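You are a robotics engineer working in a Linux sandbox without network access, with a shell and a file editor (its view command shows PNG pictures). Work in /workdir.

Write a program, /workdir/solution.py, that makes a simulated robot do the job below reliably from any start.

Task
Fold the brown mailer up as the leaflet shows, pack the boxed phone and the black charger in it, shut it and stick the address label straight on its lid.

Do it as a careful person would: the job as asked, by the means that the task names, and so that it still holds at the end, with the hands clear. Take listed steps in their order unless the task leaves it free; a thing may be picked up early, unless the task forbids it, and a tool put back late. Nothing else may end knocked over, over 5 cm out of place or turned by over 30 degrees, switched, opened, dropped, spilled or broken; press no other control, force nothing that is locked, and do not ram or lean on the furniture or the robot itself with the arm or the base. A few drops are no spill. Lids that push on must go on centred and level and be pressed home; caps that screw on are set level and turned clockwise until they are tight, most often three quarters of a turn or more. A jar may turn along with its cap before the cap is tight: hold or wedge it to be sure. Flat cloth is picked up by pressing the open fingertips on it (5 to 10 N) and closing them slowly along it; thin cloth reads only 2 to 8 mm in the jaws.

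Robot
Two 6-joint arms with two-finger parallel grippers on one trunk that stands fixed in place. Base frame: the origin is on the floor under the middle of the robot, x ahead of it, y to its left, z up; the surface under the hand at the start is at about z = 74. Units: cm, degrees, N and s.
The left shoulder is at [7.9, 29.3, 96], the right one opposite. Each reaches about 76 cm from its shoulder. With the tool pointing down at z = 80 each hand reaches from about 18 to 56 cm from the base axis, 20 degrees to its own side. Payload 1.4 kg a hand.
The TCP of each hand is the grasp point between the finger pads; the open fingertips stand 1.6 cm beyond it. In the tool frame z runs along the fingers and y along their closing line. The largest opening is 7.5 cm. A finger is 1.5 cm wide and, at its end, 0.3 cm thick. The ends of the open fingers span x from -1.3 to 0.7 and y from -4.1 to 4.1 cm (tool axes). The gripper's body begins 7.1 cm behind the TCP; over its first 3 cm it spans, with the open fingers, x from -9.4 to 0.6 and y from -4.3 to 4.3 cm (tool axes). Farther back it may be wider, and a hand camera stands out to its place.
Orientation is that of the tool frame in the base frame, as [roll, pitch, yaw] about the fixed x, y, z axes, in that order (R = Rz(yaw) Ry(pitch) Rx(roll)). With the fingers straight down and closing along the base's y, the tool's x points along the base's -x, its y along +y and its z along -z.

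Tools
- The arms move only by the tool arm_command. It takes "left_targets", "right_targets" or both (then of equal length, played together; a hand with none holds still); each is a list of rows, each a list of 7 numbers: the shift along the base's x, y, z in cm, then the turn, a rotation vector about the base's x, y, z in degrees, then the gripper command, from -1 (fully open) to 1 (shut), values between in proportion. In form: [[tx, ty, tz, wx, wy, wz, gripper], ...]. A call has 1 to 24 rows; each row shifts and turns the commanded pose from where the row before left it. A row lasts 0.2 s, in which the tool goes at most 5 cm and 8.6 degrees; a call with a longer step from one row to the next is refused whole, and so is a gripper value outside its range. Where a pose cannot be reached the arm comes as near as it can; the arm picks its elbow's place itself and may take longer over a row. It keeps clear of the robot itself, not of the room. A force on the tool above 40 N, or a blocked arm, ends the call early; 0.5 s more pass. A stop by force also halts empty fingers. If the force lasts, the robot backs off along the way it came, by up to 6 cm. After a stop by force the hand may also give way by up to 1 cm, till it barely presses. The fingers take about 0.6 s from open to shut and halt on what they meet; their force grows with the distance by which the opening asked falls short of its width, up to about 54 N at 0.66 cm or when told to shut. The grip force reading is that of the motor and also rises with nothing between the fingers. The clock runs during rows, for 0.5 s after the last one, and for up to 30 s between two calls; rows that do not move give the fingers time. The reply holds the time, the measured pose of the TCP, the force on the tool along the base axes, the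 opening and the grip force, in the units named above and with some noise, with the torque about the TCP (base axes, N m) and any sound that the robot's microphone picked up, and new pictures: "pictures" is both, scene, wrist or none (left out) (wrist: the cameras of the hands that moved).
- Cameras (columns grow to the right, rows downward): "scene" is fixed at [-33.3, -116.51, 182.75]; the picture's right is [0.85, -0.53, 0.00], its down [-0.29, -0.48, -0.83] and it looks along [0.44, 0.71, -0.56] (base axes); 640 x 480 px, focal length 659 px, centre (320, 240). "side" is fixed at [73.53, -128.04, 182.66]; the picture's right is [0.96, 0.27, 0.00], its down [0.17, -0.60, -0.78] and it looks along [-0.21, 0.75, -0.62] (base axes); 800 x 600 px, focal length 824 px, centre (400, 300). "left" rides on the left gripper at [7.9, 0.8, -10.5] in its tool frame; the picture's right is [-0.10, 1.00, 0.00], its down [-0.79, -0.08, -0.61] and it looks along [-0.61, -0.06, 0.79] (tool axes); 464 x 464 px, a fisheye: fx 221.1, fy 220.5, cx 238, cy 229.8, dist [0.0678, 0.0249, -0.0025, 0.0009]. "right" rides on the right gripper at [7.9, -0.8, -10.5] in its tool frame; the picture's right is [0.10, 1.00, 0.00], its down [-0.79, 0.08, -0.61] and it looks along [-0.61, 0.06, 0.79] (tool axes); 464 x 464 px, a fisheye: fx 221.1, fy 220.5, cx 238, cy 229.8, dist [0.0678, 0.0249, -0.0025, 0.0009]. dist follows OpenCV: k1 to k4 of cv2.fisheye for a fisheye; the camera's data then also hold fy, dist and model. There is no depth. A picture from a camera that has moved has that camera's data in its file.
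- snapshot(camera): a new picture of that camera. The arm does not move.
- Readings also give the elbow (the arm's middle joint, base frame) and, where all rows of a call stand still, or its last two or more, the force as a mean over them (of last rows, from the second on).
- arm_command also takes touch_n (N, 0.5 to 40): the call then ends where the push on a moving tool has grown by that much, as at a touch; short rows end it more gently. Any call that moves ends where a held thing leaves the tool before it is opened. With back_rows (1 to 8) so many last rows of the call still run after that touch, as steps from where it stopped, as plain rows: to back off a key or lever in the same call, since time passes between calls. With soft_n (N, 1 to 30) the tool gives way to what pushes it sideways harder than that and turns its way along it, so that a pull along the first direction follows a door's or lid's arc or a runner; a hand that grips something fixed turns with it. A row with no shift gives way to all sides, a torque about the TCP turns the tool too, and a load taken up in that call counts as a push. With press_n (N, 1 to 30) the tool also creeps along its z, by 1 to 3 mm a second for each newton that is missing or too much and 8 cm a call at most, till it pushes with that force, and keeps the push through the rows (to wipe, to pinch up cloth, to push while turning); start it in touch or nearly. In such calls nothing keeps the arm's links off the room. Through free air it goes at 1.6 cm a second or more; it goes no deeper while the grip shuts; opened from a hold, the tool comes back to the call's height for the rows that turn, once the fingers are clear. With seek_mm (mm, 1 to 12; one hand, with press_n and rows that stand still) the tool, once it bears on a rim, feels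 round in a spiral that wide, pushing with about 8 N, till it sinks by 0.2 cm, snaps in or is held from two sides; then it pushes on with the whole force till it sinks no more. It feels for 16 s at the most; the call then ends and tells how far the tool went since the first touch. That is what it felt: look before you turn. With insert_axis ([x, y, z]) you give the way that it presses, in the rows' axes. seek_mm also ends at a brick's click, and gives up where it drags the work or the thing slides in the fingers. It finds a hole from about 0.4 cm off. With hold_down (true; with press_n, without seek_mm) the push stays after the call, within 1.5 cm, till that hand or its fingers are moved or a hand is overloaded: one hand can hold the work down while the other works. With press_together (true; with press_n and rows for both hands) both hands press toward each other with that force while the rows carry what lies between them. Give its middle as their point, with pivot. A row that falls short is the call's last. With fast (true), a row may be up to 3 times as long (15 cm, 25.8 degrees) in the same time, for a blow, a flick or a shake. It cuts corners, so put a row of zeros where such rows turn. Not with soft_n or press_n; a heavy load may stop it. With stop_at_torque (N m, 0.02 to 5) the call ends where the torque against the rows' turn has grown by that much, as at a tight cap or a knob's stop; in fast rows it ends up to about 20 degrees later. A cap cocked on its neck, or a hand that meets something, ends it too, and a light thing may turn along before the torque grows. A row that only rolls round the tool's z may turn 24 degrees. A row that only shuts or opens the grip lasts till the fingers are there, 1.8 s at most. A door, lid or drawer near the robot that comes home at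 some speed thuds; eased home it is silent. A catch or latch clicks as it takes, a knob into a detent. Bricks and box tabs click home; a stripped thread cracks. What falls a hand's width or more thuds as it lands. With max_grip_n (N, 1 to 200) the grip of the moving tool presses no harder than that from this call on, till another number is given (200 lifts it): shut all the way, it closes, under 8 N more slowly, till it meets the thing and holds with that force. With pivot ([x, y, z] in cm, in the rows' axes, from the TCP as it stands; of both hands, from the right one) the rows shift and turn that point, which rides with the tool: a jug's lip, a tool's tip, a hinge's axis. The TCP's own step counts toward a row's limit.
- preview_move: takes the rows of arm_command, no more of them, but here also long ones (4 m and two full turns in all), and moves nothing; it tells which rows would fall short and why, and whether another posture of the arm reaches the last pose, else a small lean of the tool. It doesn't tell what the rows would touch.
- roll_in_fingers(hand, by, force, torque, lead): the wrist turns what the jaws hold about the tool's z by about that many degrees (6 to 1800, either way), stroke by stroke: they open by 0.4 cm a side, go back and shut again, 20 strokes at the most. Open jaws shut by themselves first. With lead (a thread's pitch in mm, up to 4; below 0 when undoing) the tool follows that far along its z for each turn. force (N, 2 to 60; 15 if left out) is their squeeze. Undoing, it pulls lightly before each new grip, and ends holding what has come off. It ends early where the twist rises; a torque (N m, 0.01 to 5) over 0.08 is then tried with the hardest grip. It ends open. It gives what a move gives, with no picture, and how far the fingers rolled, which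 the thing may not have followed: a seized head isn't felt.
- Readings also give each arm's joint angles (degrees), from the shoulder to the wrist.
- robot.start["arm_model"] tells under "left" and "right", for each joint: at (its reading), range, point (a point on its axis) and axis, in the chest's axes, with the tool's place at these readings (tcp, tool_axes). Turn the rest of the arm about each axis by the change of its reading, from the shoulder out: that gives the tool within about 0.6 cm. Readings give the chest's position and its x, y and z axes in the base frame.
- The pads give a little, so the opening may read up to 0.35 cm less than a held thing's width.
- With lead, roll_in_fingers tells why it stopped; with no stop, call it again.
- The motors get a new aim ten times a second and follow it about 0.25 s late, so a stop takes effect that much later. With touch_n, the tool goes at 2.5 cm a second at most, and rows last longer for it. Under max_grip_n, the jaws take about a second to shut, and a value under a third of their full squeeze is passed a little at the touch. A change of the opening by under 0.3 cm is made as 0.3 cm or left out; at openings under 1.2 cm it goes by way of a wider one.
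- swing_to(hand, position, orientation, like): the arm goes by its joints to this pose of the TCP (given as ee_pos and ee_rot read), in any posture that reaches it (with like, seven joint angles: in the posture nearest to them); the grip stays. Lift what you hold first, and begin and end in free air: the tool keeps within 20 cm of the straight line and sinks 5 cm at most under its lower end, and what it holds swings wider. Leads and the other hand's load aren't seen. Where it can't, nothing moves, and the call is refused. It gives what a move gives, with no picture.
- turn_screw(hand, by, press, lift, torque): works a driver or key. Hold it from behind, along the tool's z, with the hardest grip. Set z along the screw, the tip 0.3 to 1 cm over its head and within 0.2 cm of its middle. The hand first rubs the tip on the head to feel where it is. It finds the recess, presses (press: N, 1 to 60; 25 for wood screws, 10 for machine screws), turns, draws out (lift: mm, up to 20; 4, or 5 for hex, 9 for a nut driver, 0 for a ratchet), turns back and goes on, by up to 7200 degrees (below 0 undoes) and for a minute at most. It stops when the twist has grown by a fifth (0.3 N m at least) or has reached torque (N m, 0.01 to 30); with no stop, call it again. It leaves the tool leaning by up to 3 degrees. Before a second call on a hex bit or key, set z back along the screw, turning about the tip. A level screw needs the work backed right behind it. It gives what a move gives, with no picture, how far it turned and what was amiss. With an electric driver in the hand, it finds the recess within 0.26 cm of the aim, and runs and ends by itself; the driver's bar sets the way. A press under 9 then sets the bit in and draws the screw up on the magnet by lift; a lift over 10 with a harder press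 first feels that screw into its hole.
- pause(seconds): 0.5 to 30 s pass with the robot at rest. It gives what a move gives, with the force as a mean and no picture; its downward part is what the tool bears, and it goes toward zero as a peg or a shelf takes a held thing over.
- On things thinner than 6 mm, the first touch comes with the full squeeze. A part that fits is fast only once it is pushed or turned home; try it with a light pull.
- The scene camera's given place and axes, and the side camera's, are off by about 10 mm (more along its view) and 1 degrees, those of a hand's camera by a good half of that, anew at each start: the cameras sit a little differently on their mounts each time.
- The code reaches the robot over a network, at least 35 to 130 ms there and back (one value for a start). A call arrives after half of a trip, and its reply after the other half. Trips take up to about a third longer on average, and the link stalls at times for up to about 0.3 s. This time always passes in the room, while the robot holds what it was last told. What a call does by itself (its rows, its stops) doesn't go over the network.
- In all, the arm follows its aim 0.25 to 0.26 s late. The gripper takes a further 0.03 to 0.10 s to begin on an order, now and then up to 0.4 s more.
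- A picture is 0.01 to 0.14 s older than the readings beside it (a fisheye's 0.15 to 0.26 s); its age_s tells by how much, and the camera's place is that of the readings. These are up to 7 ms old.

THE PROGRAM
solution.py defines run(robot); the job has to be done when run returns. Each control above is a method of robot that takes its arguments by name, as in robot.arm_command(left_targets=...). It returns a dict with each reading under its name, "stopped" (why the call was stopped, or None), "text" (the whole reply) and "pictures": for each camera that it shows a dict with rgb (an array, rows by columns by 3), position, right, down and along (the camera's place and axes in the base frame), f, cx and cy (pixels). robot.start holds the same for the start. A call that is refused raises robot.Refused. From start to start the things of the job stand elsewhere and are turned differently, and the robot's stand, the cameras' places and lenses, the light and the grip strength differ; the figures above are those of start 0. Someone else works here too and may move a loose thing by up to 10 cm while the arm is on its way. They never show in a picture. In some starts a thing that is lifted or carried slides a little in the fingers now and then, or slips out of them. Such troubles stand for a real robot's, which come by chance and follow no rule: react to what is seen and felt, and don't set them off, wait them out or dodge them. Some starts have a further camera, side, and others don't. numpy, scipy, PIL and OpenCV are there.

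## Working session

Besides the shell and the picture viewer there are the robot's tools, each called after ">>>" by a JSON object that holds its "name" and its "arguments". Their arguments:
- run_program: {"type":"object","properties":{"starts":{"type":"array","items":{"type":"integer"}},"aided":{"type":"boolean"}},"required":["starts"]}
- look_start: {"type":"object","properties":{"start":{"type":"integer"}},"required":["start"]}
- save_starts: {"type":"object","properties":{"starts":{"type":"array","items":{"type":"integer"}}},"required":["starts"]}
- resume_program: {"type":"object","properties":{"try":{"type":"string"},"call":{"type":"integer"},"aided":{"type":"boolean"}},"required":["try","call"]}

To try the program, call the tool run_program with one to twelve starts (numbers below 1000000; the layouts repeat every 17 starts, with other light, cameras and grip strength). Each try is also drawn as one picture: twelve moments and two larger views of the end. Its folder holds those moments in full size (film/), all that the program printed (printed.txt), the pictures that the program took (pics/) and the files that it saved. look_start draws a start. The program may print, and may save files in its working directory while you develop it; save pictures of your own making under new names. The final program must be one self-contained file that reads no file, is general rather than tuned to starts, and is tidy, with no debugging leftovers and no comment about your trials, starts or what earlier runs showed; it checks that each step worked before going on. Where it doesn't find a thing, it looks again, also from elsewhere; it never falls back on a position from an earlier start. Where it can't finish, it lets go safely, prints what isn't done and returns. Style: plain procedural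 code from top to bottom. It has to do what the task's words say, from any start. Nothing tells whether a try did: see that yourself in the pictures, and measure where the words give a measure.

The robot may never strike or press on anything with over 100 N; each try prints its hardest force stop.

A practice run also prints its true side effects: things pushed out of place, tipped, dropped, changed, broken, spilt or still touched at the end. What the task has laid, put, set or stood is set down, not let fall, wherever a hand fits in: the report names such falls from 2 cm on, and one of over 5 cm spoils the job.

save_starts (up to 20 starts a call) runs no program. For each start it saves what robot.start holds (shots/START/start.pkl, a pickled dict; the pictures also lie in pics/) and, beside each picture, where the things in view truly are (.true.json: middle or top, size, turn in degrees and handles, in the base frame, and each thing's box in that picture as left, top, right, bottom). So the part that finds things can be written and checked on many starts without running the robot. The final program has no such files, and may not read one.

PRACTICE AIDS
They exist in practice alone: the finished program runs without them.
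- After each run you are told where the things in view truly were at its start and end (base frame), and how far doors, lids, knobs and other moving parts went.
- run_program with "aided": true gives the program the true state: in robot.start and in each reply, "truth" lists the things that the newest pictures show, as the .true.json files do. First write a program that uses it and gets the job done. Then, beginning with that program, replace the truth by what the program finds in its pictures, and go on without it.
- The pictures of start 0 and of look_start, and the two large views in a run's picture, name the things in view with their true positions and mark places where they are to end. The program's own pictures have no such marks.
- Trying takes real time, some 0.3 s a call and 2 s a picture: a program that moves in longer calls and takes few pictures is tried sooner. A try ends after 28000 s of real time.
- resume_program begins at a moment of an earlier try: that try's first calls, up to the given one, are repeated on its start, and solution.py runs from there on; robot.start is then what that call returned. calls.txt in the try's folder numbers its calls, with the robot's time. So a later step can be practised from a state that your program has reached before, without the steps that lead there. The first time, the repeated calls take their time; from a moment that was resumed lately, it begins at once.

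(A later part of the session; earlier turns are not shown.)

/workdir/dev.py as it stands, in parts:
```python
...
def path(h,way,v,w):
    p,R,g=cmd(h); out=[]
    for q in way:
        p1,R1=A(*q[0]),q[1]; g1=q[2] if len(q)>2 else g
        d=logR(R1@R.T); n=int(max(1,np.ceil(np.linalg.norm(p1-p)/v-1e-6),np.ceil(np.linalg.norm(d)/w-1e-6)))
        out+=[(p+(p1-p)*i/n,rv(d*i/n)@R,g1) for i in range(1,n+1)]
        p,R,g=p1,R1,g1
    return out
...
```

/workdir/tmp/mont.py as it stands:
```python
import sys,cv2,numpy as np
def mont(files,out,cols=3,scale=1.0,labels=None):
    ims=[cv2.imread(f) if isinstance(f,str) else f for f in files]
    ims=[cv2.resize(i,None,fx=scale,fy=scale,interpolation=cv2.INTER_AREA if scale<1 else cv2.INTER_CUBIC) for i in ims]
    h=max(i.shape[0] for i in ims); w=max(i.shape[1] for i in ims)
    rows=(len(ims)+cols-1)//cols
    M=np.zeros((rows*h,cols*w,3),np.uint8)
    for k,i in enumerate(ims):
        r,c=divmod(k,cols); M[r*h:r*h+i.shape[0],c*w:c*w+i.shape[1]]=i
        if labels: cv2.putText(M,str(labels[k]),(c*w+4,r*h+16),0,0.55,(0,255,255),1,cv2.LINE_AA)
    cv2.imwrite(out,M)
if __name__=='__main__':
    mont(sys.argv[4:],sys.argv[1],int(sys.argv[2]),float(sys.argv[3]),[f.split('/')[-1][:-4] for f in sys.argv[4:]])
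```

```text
truly, at the start (base frame, cm): brown mailer middle [28.7, -14.6, 74.1], turned -85.0 degrees; boxed phone middle [58.6, -31.7, 74.8], turned -114.0 degrees; brown mailer inside top [29.1, -14.6, 74.3], turned -85.0 degrees; black charger middle [46.9, -36.6, 75.0], turned 20.0 degrees; address label middle [31.9, 34.0, 81.5], turned -59.0 degrees; brown mailer left inner wall middle [27.1, 5.6, 74.1], turned to 0.0 degrees (shut 90.0, open 0.0); brown mailer left wall top middle [27.4, 2.0, 74.1], turned to 0.0 degrees (shut 90.0, open 0.0); brown mailer left outer wall middle [27.7, -1.5, 74.1], turned to -0.0 degrees (shut 90.0, open 0.0); brown mailer right inner wall middle [30.4, -34.7, 74.1], turned to 0.0 degrees (shut 90.0, open 0.0); brown mailer right wall top middle [30.1, -31.2, 74.1], turned to 0.0 degrees (shut 90.0, open 0.0); brown mailer right outer wall middle [29.8, -27.7, 74.1], turned to -0.0 degrees (shut 90.0, open 0.0); brown mailer right back ear middle [38.2, -25.8, 74.1], turned to 0.0 degrees (shut 90.0, open 0.0); brown mailer left back ear middle [36.3, -2.1, 74.1], turned to 0.0 degrees (shut 90.0, open 0.0); brown mailer left front ear middle [19.3, -3.4, 74.1], turned to -0.0 degrees (shut 90.0, open 0.0); brown mailer right lid wing middle [46.7, -24.3, 74.1], turned to 0.0 degrees (shut 90.0, open 0.0); brown mailer right front ear middle [21.2, -27.1, 74.1], turned to -0.0 degrees (shut 90.0, open 0.0)
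truly, at the end (base frame, cm): brown mailer middle [45.6, 1.3, 74.1], turned -136.0 degrees; boxed phone middle [46.3, 0.7, 75.1], turned -134.0 degrees; black charger middle [46.3, 1.3, 77.0], turned 44.0 degrees; address label middle [45.2, 0.3, 80.6], turned -137.0 degrees; label feeder middle [35.0, 35.9, 77.7], turned -59.0 degrees; brown mailer left front ear middle [50.3, 10.1, 77.3], turned to 89.5 degrees (shut 90.0, open 0.0); brown mailer left wall top middle [52.4, 8.0, 80.7], turned to 81.1 degrees (shut 90.0, open 0.0); brown mailer front wall middle [41.8, 5.2, 77.4], turned to 89.3 degrees (shut 90.0, open 0.0); brown mailer right wall top middle [38.8, -5.4, 80.7], turned to 81.1 degrees (shut 90.0, open 0.0); brown mailer tuck flap middle [42.0, 5.0, 77.3], turned to 88.2 degrees (shut 90.0, open 0.0); brown mailer right back ear middle [40.9, -7.5, 77.2], turned to 89.5 degrees (shut 90.0, open 0.0); brown mailer left lid wing middle [51.9, 7.2, 78.0], turned to 92.2 degrees (shut 90.0, open 0.0); brown mailer left outer wall middle [52.7, 8.2, 77.4], turned to 89.6 degrees (shut 90.0, open 0.0); brown mailer left inner wall middle [52.2, 7.7, 77.6], turned to 98.2 degrees (shut 90.0, open 0.0); brown mailer right outer wall middle [38.6, -5.6, 77.4], turned to 89.6 degrees (shut 90.0, open 0.0); brown mailer right inner wall middle [39.1, -5.1, 77.6], turned to 98.2 degrees (shut 90.0, open 0.0)
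truly, parts that move: brown mailer left inner wall turns from 90 (shut) to 0 (open) degrees: 0 at the start, 0 to 106.1 on the way, 98.2 at the end; brown mailer left wall top turns from 90 (shut) to 0 (open) degrees: 0 at the start, 0 to 98.8 on the way, 81.1 at the end; brown mailer left outer wall turns from 90 (shut) to 0 (open) degrees: -0 at the start, -0.1 to 90.4 on the way, 89.6 at the end; brown mailer right inner wall turns from 90 (shut) to 0 (open) degrees: 0 at the start, 0 to 111.7 on the way, 98.2 at the end; brown mailer right wall top turns from 90 (shut) to 0 (open) degrees: 0 at the start, 0 to 98.8 on the way, 81.1 at the end; brown mailer right outer wall turns from 90 (shut) to 0 (open) degrees: -0 at the start, -0.5 to 90.4 on the way, 89.6 at the end; brown mailer right back ear turns from 90 (shut) to 0 (open) degrees: 0 at the start, -0.1 to 172 on the way, 89.5 at the end; brown mailer left back ear turns from 90 (shut) to 0 (open) degrees: 0 at the start, 0 to 172 on the way, 89.5 at the end
The mailer is packed, shut and labelled.

start 198: the program ran to its end; ended at 137 s after 103 calls; force stops 0; side effects: none; picture: runs/140_start198/film.png
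truly, at the start (base frame, cm): brown mailer middle [45.9, 8.8, 74.1], turned -107.0 degrees; boxed phone middle [67.7, -13.9, 74.8], turned -147.0 degrees; brown mailer inside top [46.3, 8.7, 74.3], turned -107.0 degrees; black charger middle [52.8, -20.3, 75.0], turned -20.0 degrees; address label middle [57.2, 43.9, 81.5], turned -72.0 degrees; brown mailer front wall middle [37.7, 11.3, 74.1], turned to 0.0 degrees (shut 90.0, open 0.0); brown mailer left front ear middle [41.2, 22.6, 74.1], turned to -0.0 degrees (shut 90.0, open 0.0); brown mailer right front ear middle [34.3, -0.1, 74.1], turned to -0.0 degrees (shut 90.0, open 0.0); key mat middle [51.9, -54.5, 78.7], turned -90.0 degrees; brown mailer left outer wall middle [49.7, 21.3, 74.1], turned to -0.0 degrees (shut 90.0, open 0.0); inner frame middle [54.7, -54.5, 78.1], turned -90.0 degrees; brown mailer right outer wall middle [42.1, -3.7, 74.1], turned to -0.0 degrees (shut 90.0, open 0.0); brown mailer left wall top middle [50.8, 24.8, 74.1], turned to 0.0 degrees (shut 90.0, open 0.0); front cover middle [54.8, -54.5, 78.2], turned -90.0 degrees; phone body middle [54.8, -54.5, 77.4], turned -90.0 degrees; brown mailer right wall top middle [41.1, -7.2, 74.1], turned to 0.0 degrees (shut 90.0, open 0.0)
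truly, at the end (base frame, cm): brown mailer middle [45.9, 8.8, 74.1], turned -107.0 degrees; boxed phone middle [75.7, -17.5, 74.8], turned -144.0 degrees; brown mailer inside top [46.3, 8.7, 74.3], turned -107.0 degrees; black charger middle [52.8, -20.3, 75.0], turned -20.0 degrees; address label middle [57.2, 43.9, 81.5], turned -72.0 degrees; brown mailer left front ear middle [41.2, 22.6, 74.1], turned to -0.0 degrees (shut 90.0, open 0.0); brown mailer left inner wall middle [51.8, 28.2, 74.1], turned to 0.0 degrees (shut 90.0, open 0.0); brown mailer left wall top middle [50.8, 24.8, 74.1], turned to 0.0 degrees (shut 90.0, open 0.0); brown mailer left outer wall middle [49.7, 21.3, 74.1], turned to -0.0 degrees (shut 90.0, open 0.0); brown mailer right inner wall middle [40.1, -10.5, 74.1], turned to 0.0 degrees (shut 90.0, open 0.0); brown mailer front wall middle [37.7, 11.3, 74.1], turned to 0.0 degrees (shut 90.0, open 0.0); brown mailer right wall top middle [41.1, -7.2, 74.1], turned to 0.0 degrees (shut 90.0, open 0.0); key mat middle [51.9, -54.5, 78.7], turned -90.0 degrees; brown mailer left back ear middle [57.5, 17.7, 74.1], turned to 0.0 degrees (shut 90.0, open 0.0); label feeder middle [60.7, 45.0, 77.7], turned -72.0 degrees; brown mailer right outer wall middle [42.1, -3.7, 74.1], turned to -0.0 degrees (shut 90.0, open 0.0)
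truly, parts that move: brown mailer front wall turns from 90 (shut) to 0 (open) degrees: 0 at the start, 0 to 0 on the way, 0 at the end; brown mailer left front ear turns from 90 (shut) to 0 (open) degrees: -0 at the start, -0 to -0 on the way, -0 at the end; brown mailer right front ear turns from 90 (shut) to 0 (open) degrees: -0 at the start, -0 to -0 on the way, -0 at the end; brown mailer left outer wall turns from 90 (shut) to 0 (open) degrees: -0 at the start, -0 to -0 on the way, -0 at the end; brown mailer right outer wall turns from 90 (shut) to 0 (open) degrees: -0 at the start, -0 to -0 on the way, -0 at the end; brown mailer left wall top turns from 90 (shut) to 0 (open) degrees: 0 at the start, 0 to 0 on the way, 0 at the end; brown mailer right wall top turns from 90 (shut) to 0 (open) degrees: 0 at the start, 0 to 0 on the way, 0 at the end; brown mailer right inner wall turns from 90 (shut) to 0 (open) degrees: 0 at the start, 0 to 0 on the way, 0 at the end
Trouble trying to make room: the phone is not in the fingers
Trouble trying to make room: the phone lies out of reach
Trouble trying to make room: the phone lies out of reach
Trouble trying to make room: the phone lies out of reach
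Not done: make room; fold a back ear; slide the blank to its place; fold the other back ear; crease the back wall; lift the front wall; fold the front wall; fold the left front ear; fold the right front ear; roll the right side in; roll the left side in; pack the phone; pack the charger; fold the left wing; fold the right wing; fold the flap; tuck the flap in; shut the lid; turn the box; take the label; lay the label on the lid; press the label on straight

start 200: the program ran to its end; ended at 834 s after 467 calls; force stops 0; side effects: none; picture: runs/140_start200/film.png
truly, at the start (base frame, cm): brown mailer middle [29.6, -7.1, 74.1], turned -85.0 degrees; boxed phone middle [49.1, -35.3, 74.8], turned -171.0 degrees; brown mailer inside top [30.0, -7.1, 74.3], turned -85.0 degrees; black charger middle [31.2, -38.1, 75.0], turned 99.0 degrees; address label middle [50.2, 29.7, 81.5], turned -76.0 degrees; brown mailer right wall top middle [31.2, -23.7, 74.1], turned to 0.0 degrees (shut 90.0, open 0.0); brown mailer left outer wall middle [28.4, 5.9, 74.1], turned to -0.0 degrees (shut 90.0, open 0.0); brown mailer right outer wall middle [30.9, -20.2, 74.1], turned to -0.0 degrees (shut 90.0, open 0.0); brown mailer right inner wall middle [31.5, -27.2, 74.1], turned to 0.0 degrees (shut 90.0, open 0.0); brown mailer left wall top middle [28.1, 9.5, 74.1], turned to 0.0 degrees (shut 90.0, open 0.0); brown mailer left front ear middle [20.1, 3.9, 74.1], turned to -0.0 degrees (shut 90.0, open 0.0); brown mailer right back ear middle [39.2, -18.1, 74.1], turned to 0.0 degrees (shut 90.0, open 0.0); brown mailer left back ear middle [37.0, 5.5, 74.1], turned to 0.0 degrees (shut 90.0, open 0.0); brown mailer left inner wall middle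 [27.8, 13.0, 74.1], turned to 0.0 degrees (shut 90.0, open 0.0); brown mailer right front ear middle [22.3, -19.7, 74.1], turned to -0.0 degrees (shut 90.0, open 0.0); brown mailer front wall middle [21.1, -7.9, 74.1], turned to -0.0 degrees (shut 90.0, open 0.0)
truly, at the end (base frame, cm): brown mailer middle [44.8, 2.8, 74.1], turned -128.0 degrees; boxed phone middle [45.5, 2.4, 75.1], turned -128.0 degrees; brown mailer inside top [45.1, 2.6, 74.3], turned -128.0 degrees; black charger middle [45.6, 3.6, 77.0], turned 50.0 degrees; address label middle [44.1, 1.9, 80.6], turned -128.0 degrees; label feeder middle [53.8, 30.7, 77.7], turned -76.0 degrees; brown mailer left wall top middle [50.7, 10.3, 80.7], turned to 80.3 degrees (shut 90.0, open 0.0); brown mailer right wall top middle [38.9, -4.6, 80.7], turned to 81.3 degrees (shut 90.0, open 0.0); brown mailer left outer wall middle [50.9, 10.6, 77.4], turned to 89.7 degrees (shut 90.0, open 0.0); brown mailer left lid wing middle [50.2, 9.5, 78.0], turned to 92.8 degrees (shut 90.0, open 0.0); brown mailer left inner wall middle [50.5, 10.0, 77.6], turned to 99.0 degrees (shut 90.0, open 0.0); brown mailer right back ear middle [41.3, -6.5, 77.2], turned to 89.5 degrees (shut 90.0, open 0.0); brown mailer front wall middle [40.5, 6.2, 77.4], turned to 89.2 degrees (shut 90.0, open 0.0); brown mailer tuck flap middle [40.8, 6.0, 77.3], turned to 88.2 degrees (shut 90.0, open 0.0); brown mailer right outer wall middle [38.7, -4.9, 77.4], turned to 89.6 degrees (shut 90.0, open 0.0); brown mailer right inner wall middle [39.2, -4.4, 77.6], turned to 98.0 degrees (shut 90.0, open 0.0)
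truly, parts that move: brown mailer right wall top turns from 90 (shut) to 0 (open) degrees: 0 at the start, 0 to 98 on the way, 81.3 at the end; brown mailer left outer wall turns from 90 (shut) to 0 (open) degrees: -0 at the start, -1.2 to 90.4 on the way, 89.7 at the end; brown mailer right outer wall turns from 90 (shut) to 0 (open) degrees: -0 at the start, -0.8 to 90.4 on the way, 89.6 at the end; brown mailer right inner wall turns from 90 (shut) to 0 (open) degrees: 0 at the start, 0 to 109.9 on the way, 98 at the end; brown mailer left wall top turns from 90 (shut) to 0 (open) degrees: 0 at the start, 0 to 98.8 on the way, 80.3 at the end; brown mailer left front ear turns from 90 (shut) to 0 (open) degrees: -0 at the start, -75.3 to 172.1 on the way, 89.7 at the end; brown mailer right back ear turns from 90 (shut) to 0 (open) degrees: 0 at the start, -0.1 to 172 on the way, 89.5 at the end; brown mailer left back ear turns from 90 (shut) to 0 (open) degrees: 0 at the start, 0 to 172 on the way, 89.5 at the end
The mailer is packed, shut and labelled.

start 202: the program ran to its end; ended at 1013 s after 589 calls; force stops 0; side effects: none; picture: runs/140_start202/film.png
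truly, at the start (base frame, cm): brown mailer middle [33.0, 4.4, 74.1], turned -82.0 degrees; boxed phone middle [38.9, -33.0, 74.8], turned 105.0 degrees; brown mailer inside top [33.4, 4.5, 74.3], turned -82.0 degrees; black charger middle [48.0, -11.4, 75.0], turned 57.0 degrees; address label middle [44.2, 27.1, 81.5], turned -80.0 degrees; brown mailer right wall top middle [35.3, -12.1, 74.1], turned to 0.0 degrees (shut 90.0, open 0.0); brown mailer right outer wall middle [34.8, -8.5, 74.1], turned to -0.0 degrees (shut 90.0, open 0.0); brown mailer right front ear middle [26.2, -8.5, 74.1], turned to -0.0 degrees (shut 90.0, open 0.0); brown mailer right inner wall middle [35.7, -15.6, 74.1], turned to 0.0 degrees (shut 90.0, open 0.0); brown mailer left outer wall middle [31.2, 17.4, 74.1], turned to -0.0 degrees (shut 90.0, open 0.0); brown mailer left wall top middle [30.7, 21.0, 74.1], turned to 0.0 degrees (shut 90.0, open 0.0); brown mailer left front ear middle [22.9, 15.1, 74.1], turned to -0.0 degrees (shut 90.0, open 0.0); brown mailer right back ear middle [43.0, -6.2, 74.1], turned to 0.0 degrees (shut 90.0, open 0.0); brown mailer left inner wall middle [30.2, 24.5, 74.1], turned to 0.0 degrees (shut 90.0, open 0.0); brown mailer left back ear middle [39.8, 17.4, 74.1], turned to 0.0 degrees (shut 90.0, open 0.0); brown mailer front wall middle [24.4, 3.3, 74.1], turned to 0.0 degrees (shut 90.0, open 0.0)
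truly, at the end (base frame, cm): brown mailer middle [43.5, -2.0, 74.1], turned -130.0 degrees; boxed phone middle [44.1, -2.1, 75.1], turned -130.0 degrees; brown mailer inside top [43.8, -2.3, 74.3], turned -130.0 degrees; black charger middle [44.1, -1.5, 77.0], turned 49.0 degrees; address label middle [40.2, 1.9, 80.6], turned -155.0 degrees; label feeder middle [47.9, 27.7, 77.7], turned -80.0 degrees; brown mailer right wall top middle [37.4, -9.3, 80.7], turned to 81.0 degrees (shut 90.0, open 0.0); brown mailer right back ear middle [39.6, -11.2, 77.2], turned to 89.5 degrees (shut 90.0, open 0.0); brown mailer right outer wall middle [37.2, -9.6, 77.4], turned to 89.6 degrees (shut 90.0, open 0.0); brown mailer right inner wall middle [37.6, -9.0, 77.6], turned to 98.3 degrees (shut 90.0, open 0.0); brown mailer right lid wing middle [38.0, -8.7, 78.0], turned to 92.0 degrees (shut 90.0, open 0.0); brown mailer right front ear middle [35.0, -7.3, 77.3], turned to 89.5 degrees (shut 90.0, open 0.0); brown mailer left front ear middle [47.2, 7.3, 77.3], turned to 89.5 degrees (shut 90.0, open 0.0); brown mailer left wall top middle [49.6, 5.3, 80.7], turned to 80.2 degrees (shut 90.0, open 0.0); brown mailer lid middle [43.5, -2.0, 80.4], turned to 91.4 degrees (shut 90.0, open 0.0); brown mailer back wall middle [47.6, -5.4, 77.4], turned to 91.1 degrees (shut 90.0, open 0.0)
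truly, parts that move: brown mailer right wall top turns from 90 (shut) to 0 (open) degrees: 0 at the start, -0.1 to 97.9 on the way, 81 at the end; brown mailer right outer wall turns from 90 (shut) to 0 (open) degrees: -0 at the start, -0.8 to 90.4 on the way, 89.6 at the end; brown mailer right front ear turns from 90 (shut) to 0 (open) degrees: -0 at the start, -76 to 172.1 on the way, 89.5 at the end; brown mailer right inner wall turns from 90 (shut) to 0 (open) degrees: 0 at the start, -0.1 to 107.3 on the way, 98.3 at the end; brown mailer left outer wall turns from 90 (shut) to 0 (open) degrees: -0 at the start, -0.2 to 90.4 on the way, 89.7 at the end; brown mailer left wall top turns from 90 (shut) to 0 (open) degrees: 0 at the start, 0 to 99 on the way, 80.2 at the end; brown mailer left front ear turns from 90 (shut) to 0 (open) degrees: -0 at the start, -76 to 172.1 on the way, 89.5 at the end; brown mailer right back ear turns from 90 (shut) to 0 (open) degrees: 0 at the start, 0 to 172 on the way, 89.5 at the end
Trouble trying to make room: the phone is not in the fingers
Trouble trying to take the label: the label was not found
Trouble trying to take the label: the label was not found
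Trouble trying to take the label: the label was not found
Trouble trying to lay the label on the lid: the label is not in the fingers
Trouble trying to lay the label on the lid: the label is not in the fingers
Trouble trying to lay the label on the lid: the label is not in the fingers
Not done: lay the label on the lid; press the label on straight
```

```bash
cd /workdir; cat tmp/v.py; cat tmp/pp.py; sed -n 45,103p runs/140_start198/calls.txt | cut -c1-200; ls runs/140_start198/pics | tail -40 | tr '\n' ' '
```

```text
# usage: v.py run cam cols scale [from to] [crop x0 y0 x1 y1]
import glob,cv2,sys,os
sys.path.insert(0,'/workdir/tmp')
from mont import mont
a=sys.argv
d=glob.glob(f'/workdir/runs/{a[1]}*')[0]
fs=sorted((f for c in a[2].split(',') for f in glob.glob(f'{d}/pics/*{c}.png')),key=lambda f:int(os.path.basename(f).split('_')[0]))
fs=[f for f in fs if not os.path.basename(f).startswith('000')]
if len(a)>6: fs=fs[int(a[5]):int(a[6])]
ims=[]
for f in fs:
    i=cv2.imread(f)
    if i.shape[0]==464: i=i[::-1,::-1].copy()
    if len(a)>7: x0,y0,x1,y1=map(int,a[7:11]); i=i[y0:y1,x0:x1]
    ims.append(i)
print(len(fs)); mont(ims,'/workdir/tmp/a.png',int(a[3]),float(a[4]),[os.path.basename(f)[:-4] for f in fs])
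# usage: pp.py RUN cols scale name name ...
import sys,glob,cv2
sys.path.insert(0,'/workdir/tmp')
from mont import mont
a=sys.argv
ims=[];names=[]
for spec in a[3:]:
    run,lst=spec.split(':')
    d=glob.glob(f'/workdir/runs/{run}*')[0]
    for n in lst.split(','):
        f=glob.glob(f'{d}/pics/{int(n):03d}_*.png')[0]
        i=cv2.imread(f)
        if i.shape[0]==464: i=i[::-1,::-1].copy()
        ims.append(i); names.append(run[-3:]+' '+f.split('/')[-1][:-4])
mont(ims,'/workdir/tmp/a.png',int(a[1]),float(a[2]),names)
45 59.4 s arm_command
46 59.5 s snapshot
47 61.9 s arm_command
48 62.1 s snapshot
49 66.3 s arm_command
50 76.5 s arm_command
51 76.7 s snapshot
52 79.1 s arm_command
53 79.3 s snapshot
54 81.2 s arm_command
55 82.7 s arm_command
56 84.7 s arm_command
57 85.8 s arm_command
58 86.9 s arm_command
59 88.1 s arm_command
60 89.3 s arm_command
61 91.2 s arm_command
62 91.3 s snapshot
63 93.2 s arm_command
64 93.4 s snapshot
65 94.8 s arm_command
66 96.8 s arm_command
67 97.0 s snapshot
68 97.1 s snapshot
69 99.4 s arm_command
70 99.5 s snapshot
71 102.6 s arm_command
72 103.8 s arm_command
73 104.0 s snapshot
74 105.6 s arm_command
75 105.8 s snapshot
76 107.2 s arm_command
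77 109.3 s arm_command
78 109.4 s snapshot
79 109.6 s snapshot
80 111.8 s arm_command
81 112.0 s snapshot
82 114.7 s arm_command
83 115.9 s arm_command
84 116.1 s snapshot
85 117.8 s arm_command
86 118.0 s snapshot
87 119.4 s arm_command
88 121.5 s arm_command
89 121.6 s snapshot
90 121.7 s snapshot
91 124.0 s arm_command
92 124.1 s snapshot
93 127.0 s arm_command
94 128.2 s arm_command
95 128.3 s snapshot
96 130.0 s arm_command
97 130.2 s snapshot
98 131.6 s arm_command
99 133.6 s arm_command
100 133.7 s snapshot
101 133.9 s snapshot
102 135.4 s arm_command
103 137.4 s arm_command
064_right.json 064_right.png 075_right.json 075_right.png 078_right.json 078_right.png 081_left.json 081_left.png 082_right.json 082_right.png 085_right.json 085_right.png 088_right.json 088_right.png 091_right.json 091_right.png 094_left.json 094_left.png 095_right.json 095_right.png 098_right.json 098_right.png 101_right.json 101_right.png 104_right.json 104_right.png 107_left.json 107_left.png 108_right.json 108_right.png 110_right.json 110_right.png 114_right.json 114_right.png 116_right.json 116_right.png 120_left.json 120_left.png 121_right.json 121_right.png 
```

View /workdir/runs/140_start198/film.png

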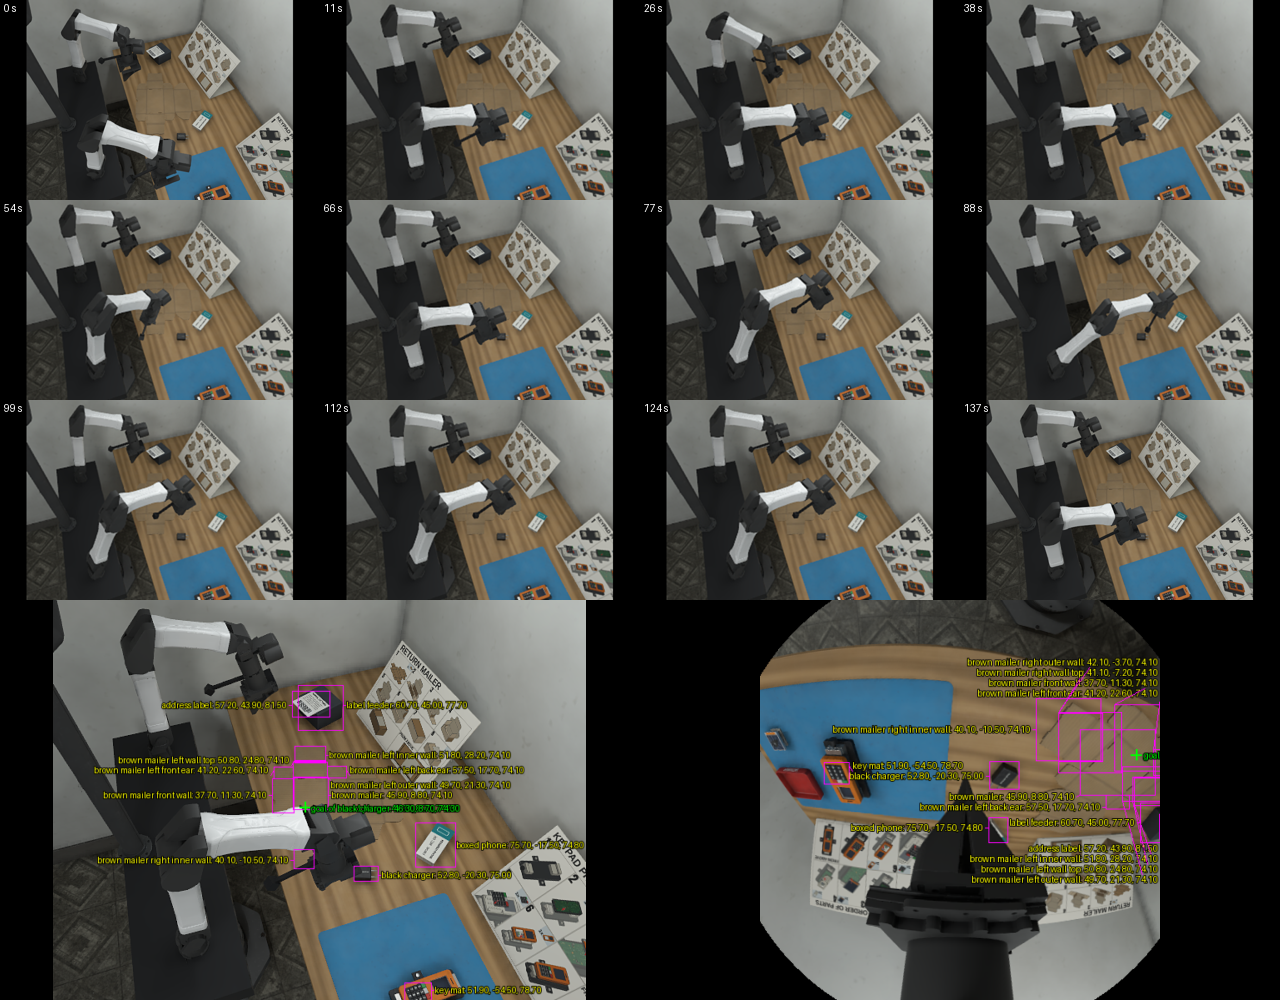

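```bash
cd /workdir; ls runs/140_start198/pics | grep png | tr '\n' ' '; python tmp/pp.py 4 0.7 140_start198:62,64,75,78; cp tmp/a.png tmp/b.png; ls runs/140_start198/ runs/140_start198/film
```

```text
000_left.png 000_right.png 000_scene.png 000_side.png 002_left.png 003_right.png 005_left.png 006_right.png 009_left.png 010_right.png 012_left.png 013_right.png 016_left.png 017_right.png 019_left.png 021_left.png 024_left.png 026_left.png 029_left.png 031_left.png 034_left.png 036_left.png 040_right.png 042_right.png 045_right.png 047_right.png 050_right.png 052_right.png 055_right.png 057_right.png 062_right.png 064_right.png 075_right.png 078_right.png 081_left.png 082_right.png 085_right.png 088_right.png 091_right.png 094_left.png 095_right.png 098_right.png 101_right.png 104_right.png 107_left.png 108_right.png 110_right.png 114_right.png 116_right.png 120_left.png 121_right.png runs/140_start198/:
calls.txt
film
film.png
pics
printed.txt
solution.py

runs/140_start198/film:
00_0s.png
01_11s.png
02_26s.png
03_38s.png
04_54s.png
05_66s.png
06_77s.png
07_88s.png
08_99s.png
09_112s.png
10_124s.png
11_137s.png
```

View /workdir/tmp/b.png

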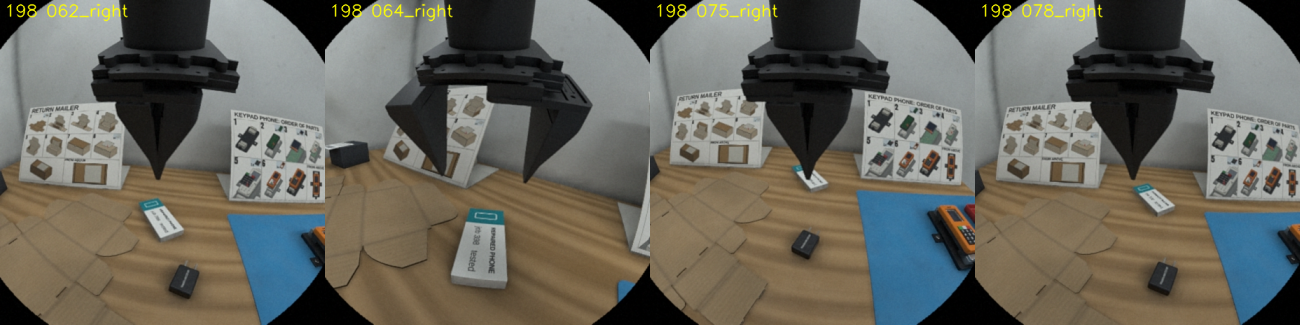

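View /workdir/runs/140_start202/film.png

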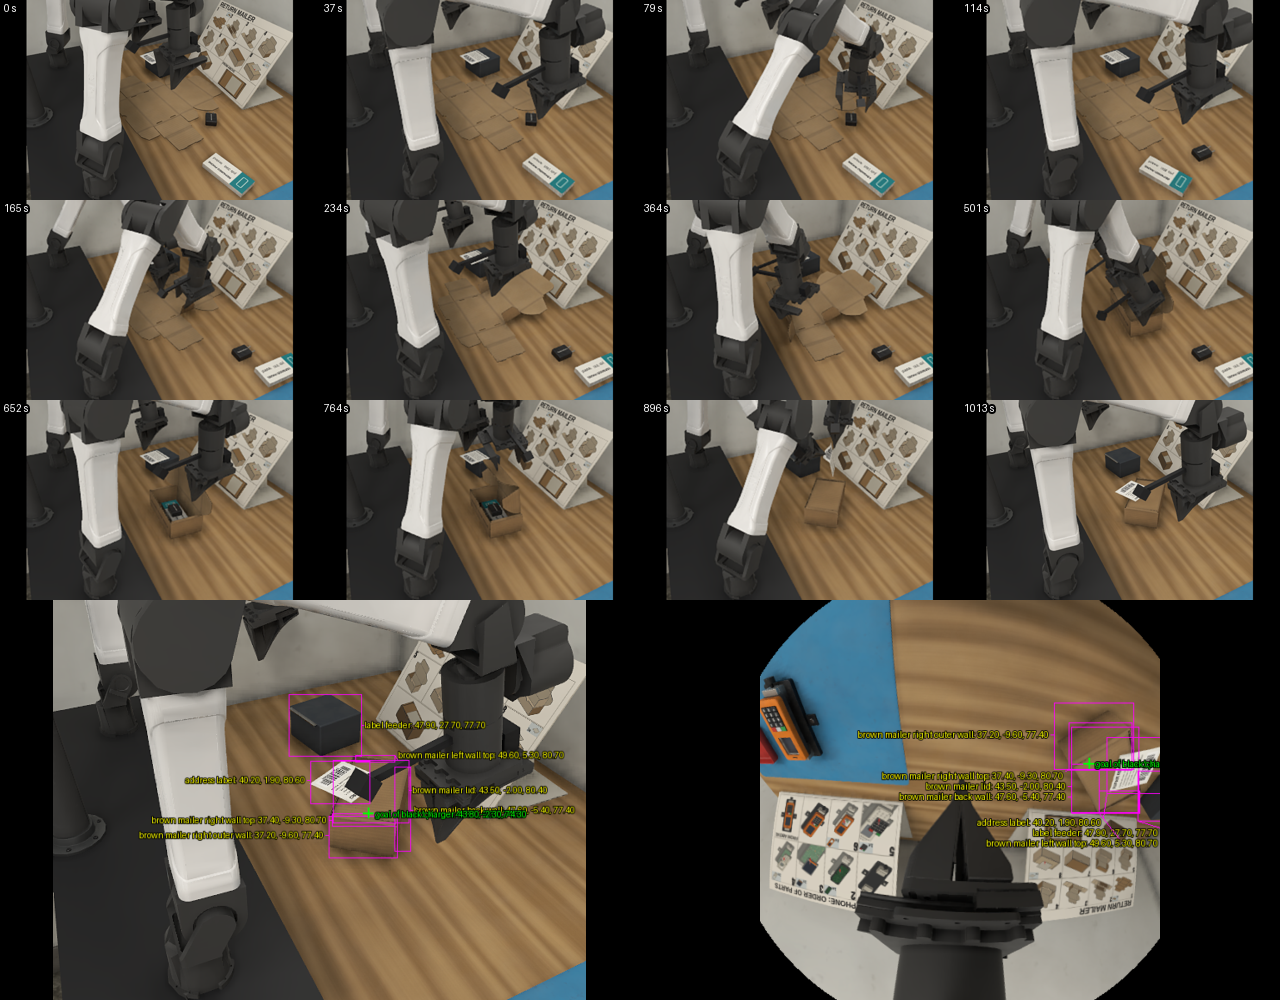

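```bash
cd /workdir; ls runs/140_start202/pics | grep png | tail -42 | tr '\n' ' '; echo; awk '$2>860' runs/140_start202/calls.txt | tr '\n' ';' | cut -c1-3000
```

```text
530_left.png 532_left.png 534_left.png 536_left.png 541_right.png 543_right.png 545_left.png 547_left.png 549_left.png 551_left.png 553_left.png 559_right.png 561_right.png 563_left.png 565_left.png 567_left.png 569_left.png 571_left.png 576_right.png 578_right.png 580_right.png 582_right.png 584_right.png 586_right.png 588_right.png 590_right.png 592_right.png 594_right.png 604_right.png 605_right.png 608_right.png 610_right.png 616_right.png 617_right.png 620_right.png 622_right.png 628_right.png 629_right.png 633_right.png 635_right.png 641_right.png 642_right.png 
479 862.2 s arm_command;480 862.3 s snapshot;481 864.7 s arm_command;482 864.8 s snapshot;483 865.9 s arm_command;484 867.1 s arm_command;485 871.3 s arm_command;486 872.9 s arm_command;487 873.0 s snapshot;488 874.8 s arm_command;489 874.9 s snapshot;490 879.6 s arm_command;491 879.7 s snapshot;492 881.7 s arm_command;493 881.8 s snapshot;494 884.3 s arm_command;495 884.4 s snapshot;496 886.6 s arm_command;497 886.7 s snapshot;498 889.1 s arm_command;499 889.2 s snapshot;500 890.5 s arm_command;501 891.6 s arm_command;502 895.8 s arm_command;503 897.4 s arm_command;504 897.5 s snapshot;505 899.4 s arm_command;506 899.5 s snapshot;507 904.1 s arm_command;508 904.2 s snapshot;509 906.1 s arm_command;510 906.2 s snapshot;511 908.5 s arm_command;512 908.6 s snapshot;513 910.8 s arm_command;514 910.9 s snapshot;515 913.3 s arm_command;516 913.4 s snapshot;517 914.5 s arm_command;518 915.7 s arm_command;519 919.9 s arm_command;520 921.5 s arm_command;521 921.5 s snapshot;522 923.4 s arm_command;523 923.5 s snapshot;524 925.4 s arm_command;525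 925.5 s snapshot;526 927.0 s arm_command;527 927.1 s snapshot;528 928.9 s arm_command;529 929.0 s snapshot;530 930.4 s arm_command;531 930.5 s snapshot;532 931.9 s arm_command;533 932.0 s snapshot;534 933.5 s arm_command;535 933.6 s snapshot;536 935.2 s arm_command;537 935.3 s snapshot;538 936.7 s arm_command;539 936.8 s snapshot;540 938.4 s arm_command;541 943.8 s arm_command;542 945.4 s arm_command;543 947.0 s arm_command;544 949.2 s arm_command;545 950.8 s arm_command;546 952.6 s arm_command;547 956.8 s arm_command;548 956.9 s snapshot;549 957.0 s snapshot;550 961.3 s arm_command;551 962.7 s arm_command;552 962.8 s snapshot;553 964.7 s arm_command;554 964.7 s snapshot;555 966.2 s arm_command;556 967.5 s arm_command;557 968.3 s arm_command;558 969.5 s arm_command;559 973.6 s arm_command;560 973.8 s snapshot;561 973.9 s snapshot;562 978.3 s arm_command;563 979.7 s arm_command;564 979.8 s snapshot;565 981.6 s arm_command;566 981.7 s snapshot;567 983.1 s arm_command;568 984.3 s arm_command;569 985.1 s arm_command;570 986.5 s arm_command;571 990.6 s arm_command;572 990.7 s snapshot;573 990.9 s snapshot;574 995.2 s arm_command;575 996.6 s arm_command;576 996.7 s snapshot;577 998.5 s arm_command;578 998.6 s snapshot;579 1000.0 s arm_command;580 1001.2 s arm_command;581 1002.1 s arm_command;582 1003.3 s arm_command;583 1007.5 s arm_command;584 1007.6 s snapshot;585 1007.7 s snapshot;586 1008.6 s arm_command;587 1009.8 s arm_command;588 1010.8 s arm_command;589 1013.2 s arm_command;
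```

```bash
cd /workdir; ls runs/140_start202/pics | grep png | tail -62 | head -22 | tr '\n' ' '; L=$(ls runs/140_start202/pics | grep png | tail -54 | head -16 | cut -c1-3 | tr '\n' ',' | sed 's/,$//'); python tmp/pp.py 4 0.7 140_start202:$L
```

```text
397_left.png 398_right.png 423_left.png 424_right.png 448_left.png 449_right.png 461_left.png 462_right.png 481_left.png 482_right.png 488_left.png 489_right.png 492_left.png 507_left.png 508_right.png 510_left.png 512_left.png 524_right.png 526_right.png 528_left.png 530_left.png 532_left.png 
```

View /workdir/tmp/a.png

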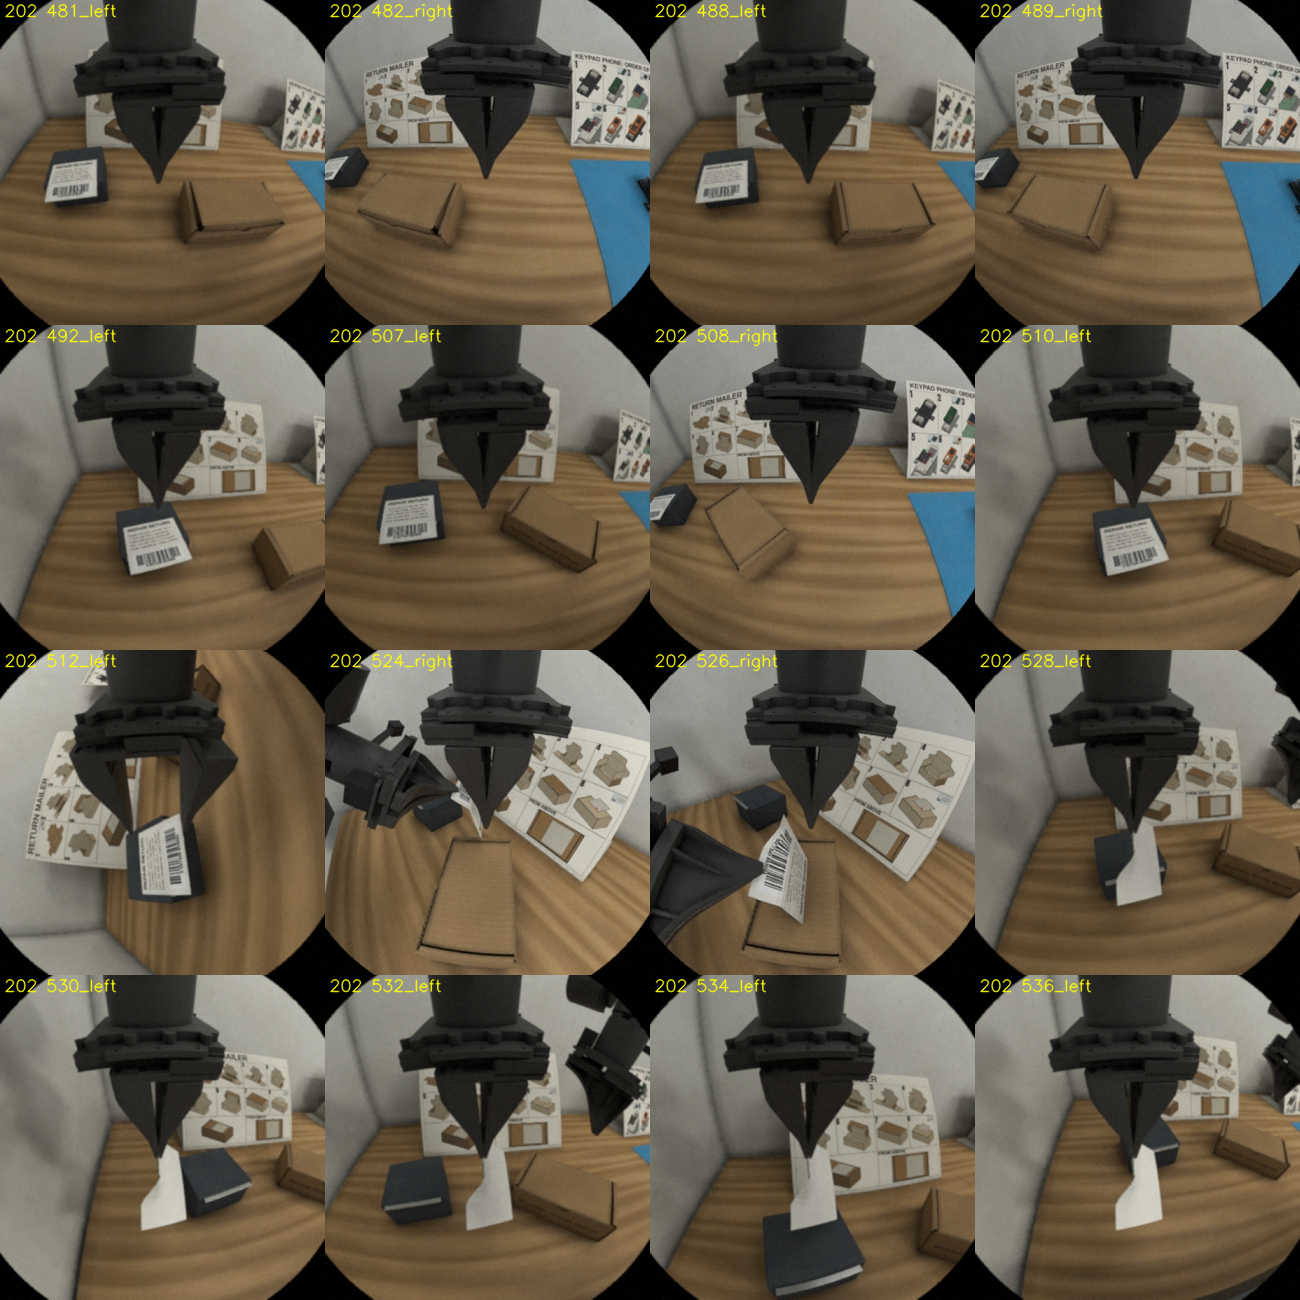

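```bash
cd /workdir; python - <<'E'
import glob,os,sys,cv2
sys.path.insert(0,'/workdir/tmp')
from mont import mont
ims=[];names=[]
for d in sorted(glob.glob('runs/140_*')+glob.glob('runs/134_*')):
    fs=sorted(glob.glob(d+'/pics/*.png'),key=lambda f:int(os.path.basename(f).split('_')[0]))
    if len(fs)<70: continue
    # find the pattern left,left,right,right,right near the end
    k=[f.split('_')[-1][0] for f in fs]; s=''.join(k)
    i=s.rfind('lrllrr')
    if '202' in d: f=d+'/pics/526_right.png'
    else: f=fs[i+5]
    im=cv2.imread(f)[::-1,::-1][170:464,40:334].copy(); ims.append(im); names.append(d[-3:]+' '+os.path.basename(f)[:3])
mont(ims,'/workdir/tmp/b.png',6,0.75,names)
E
python tmp/pp.py 4 0.7 140_start202:576,578,580,582,584,586,588,590,592,594,604,605
```

```text
(no output)
```

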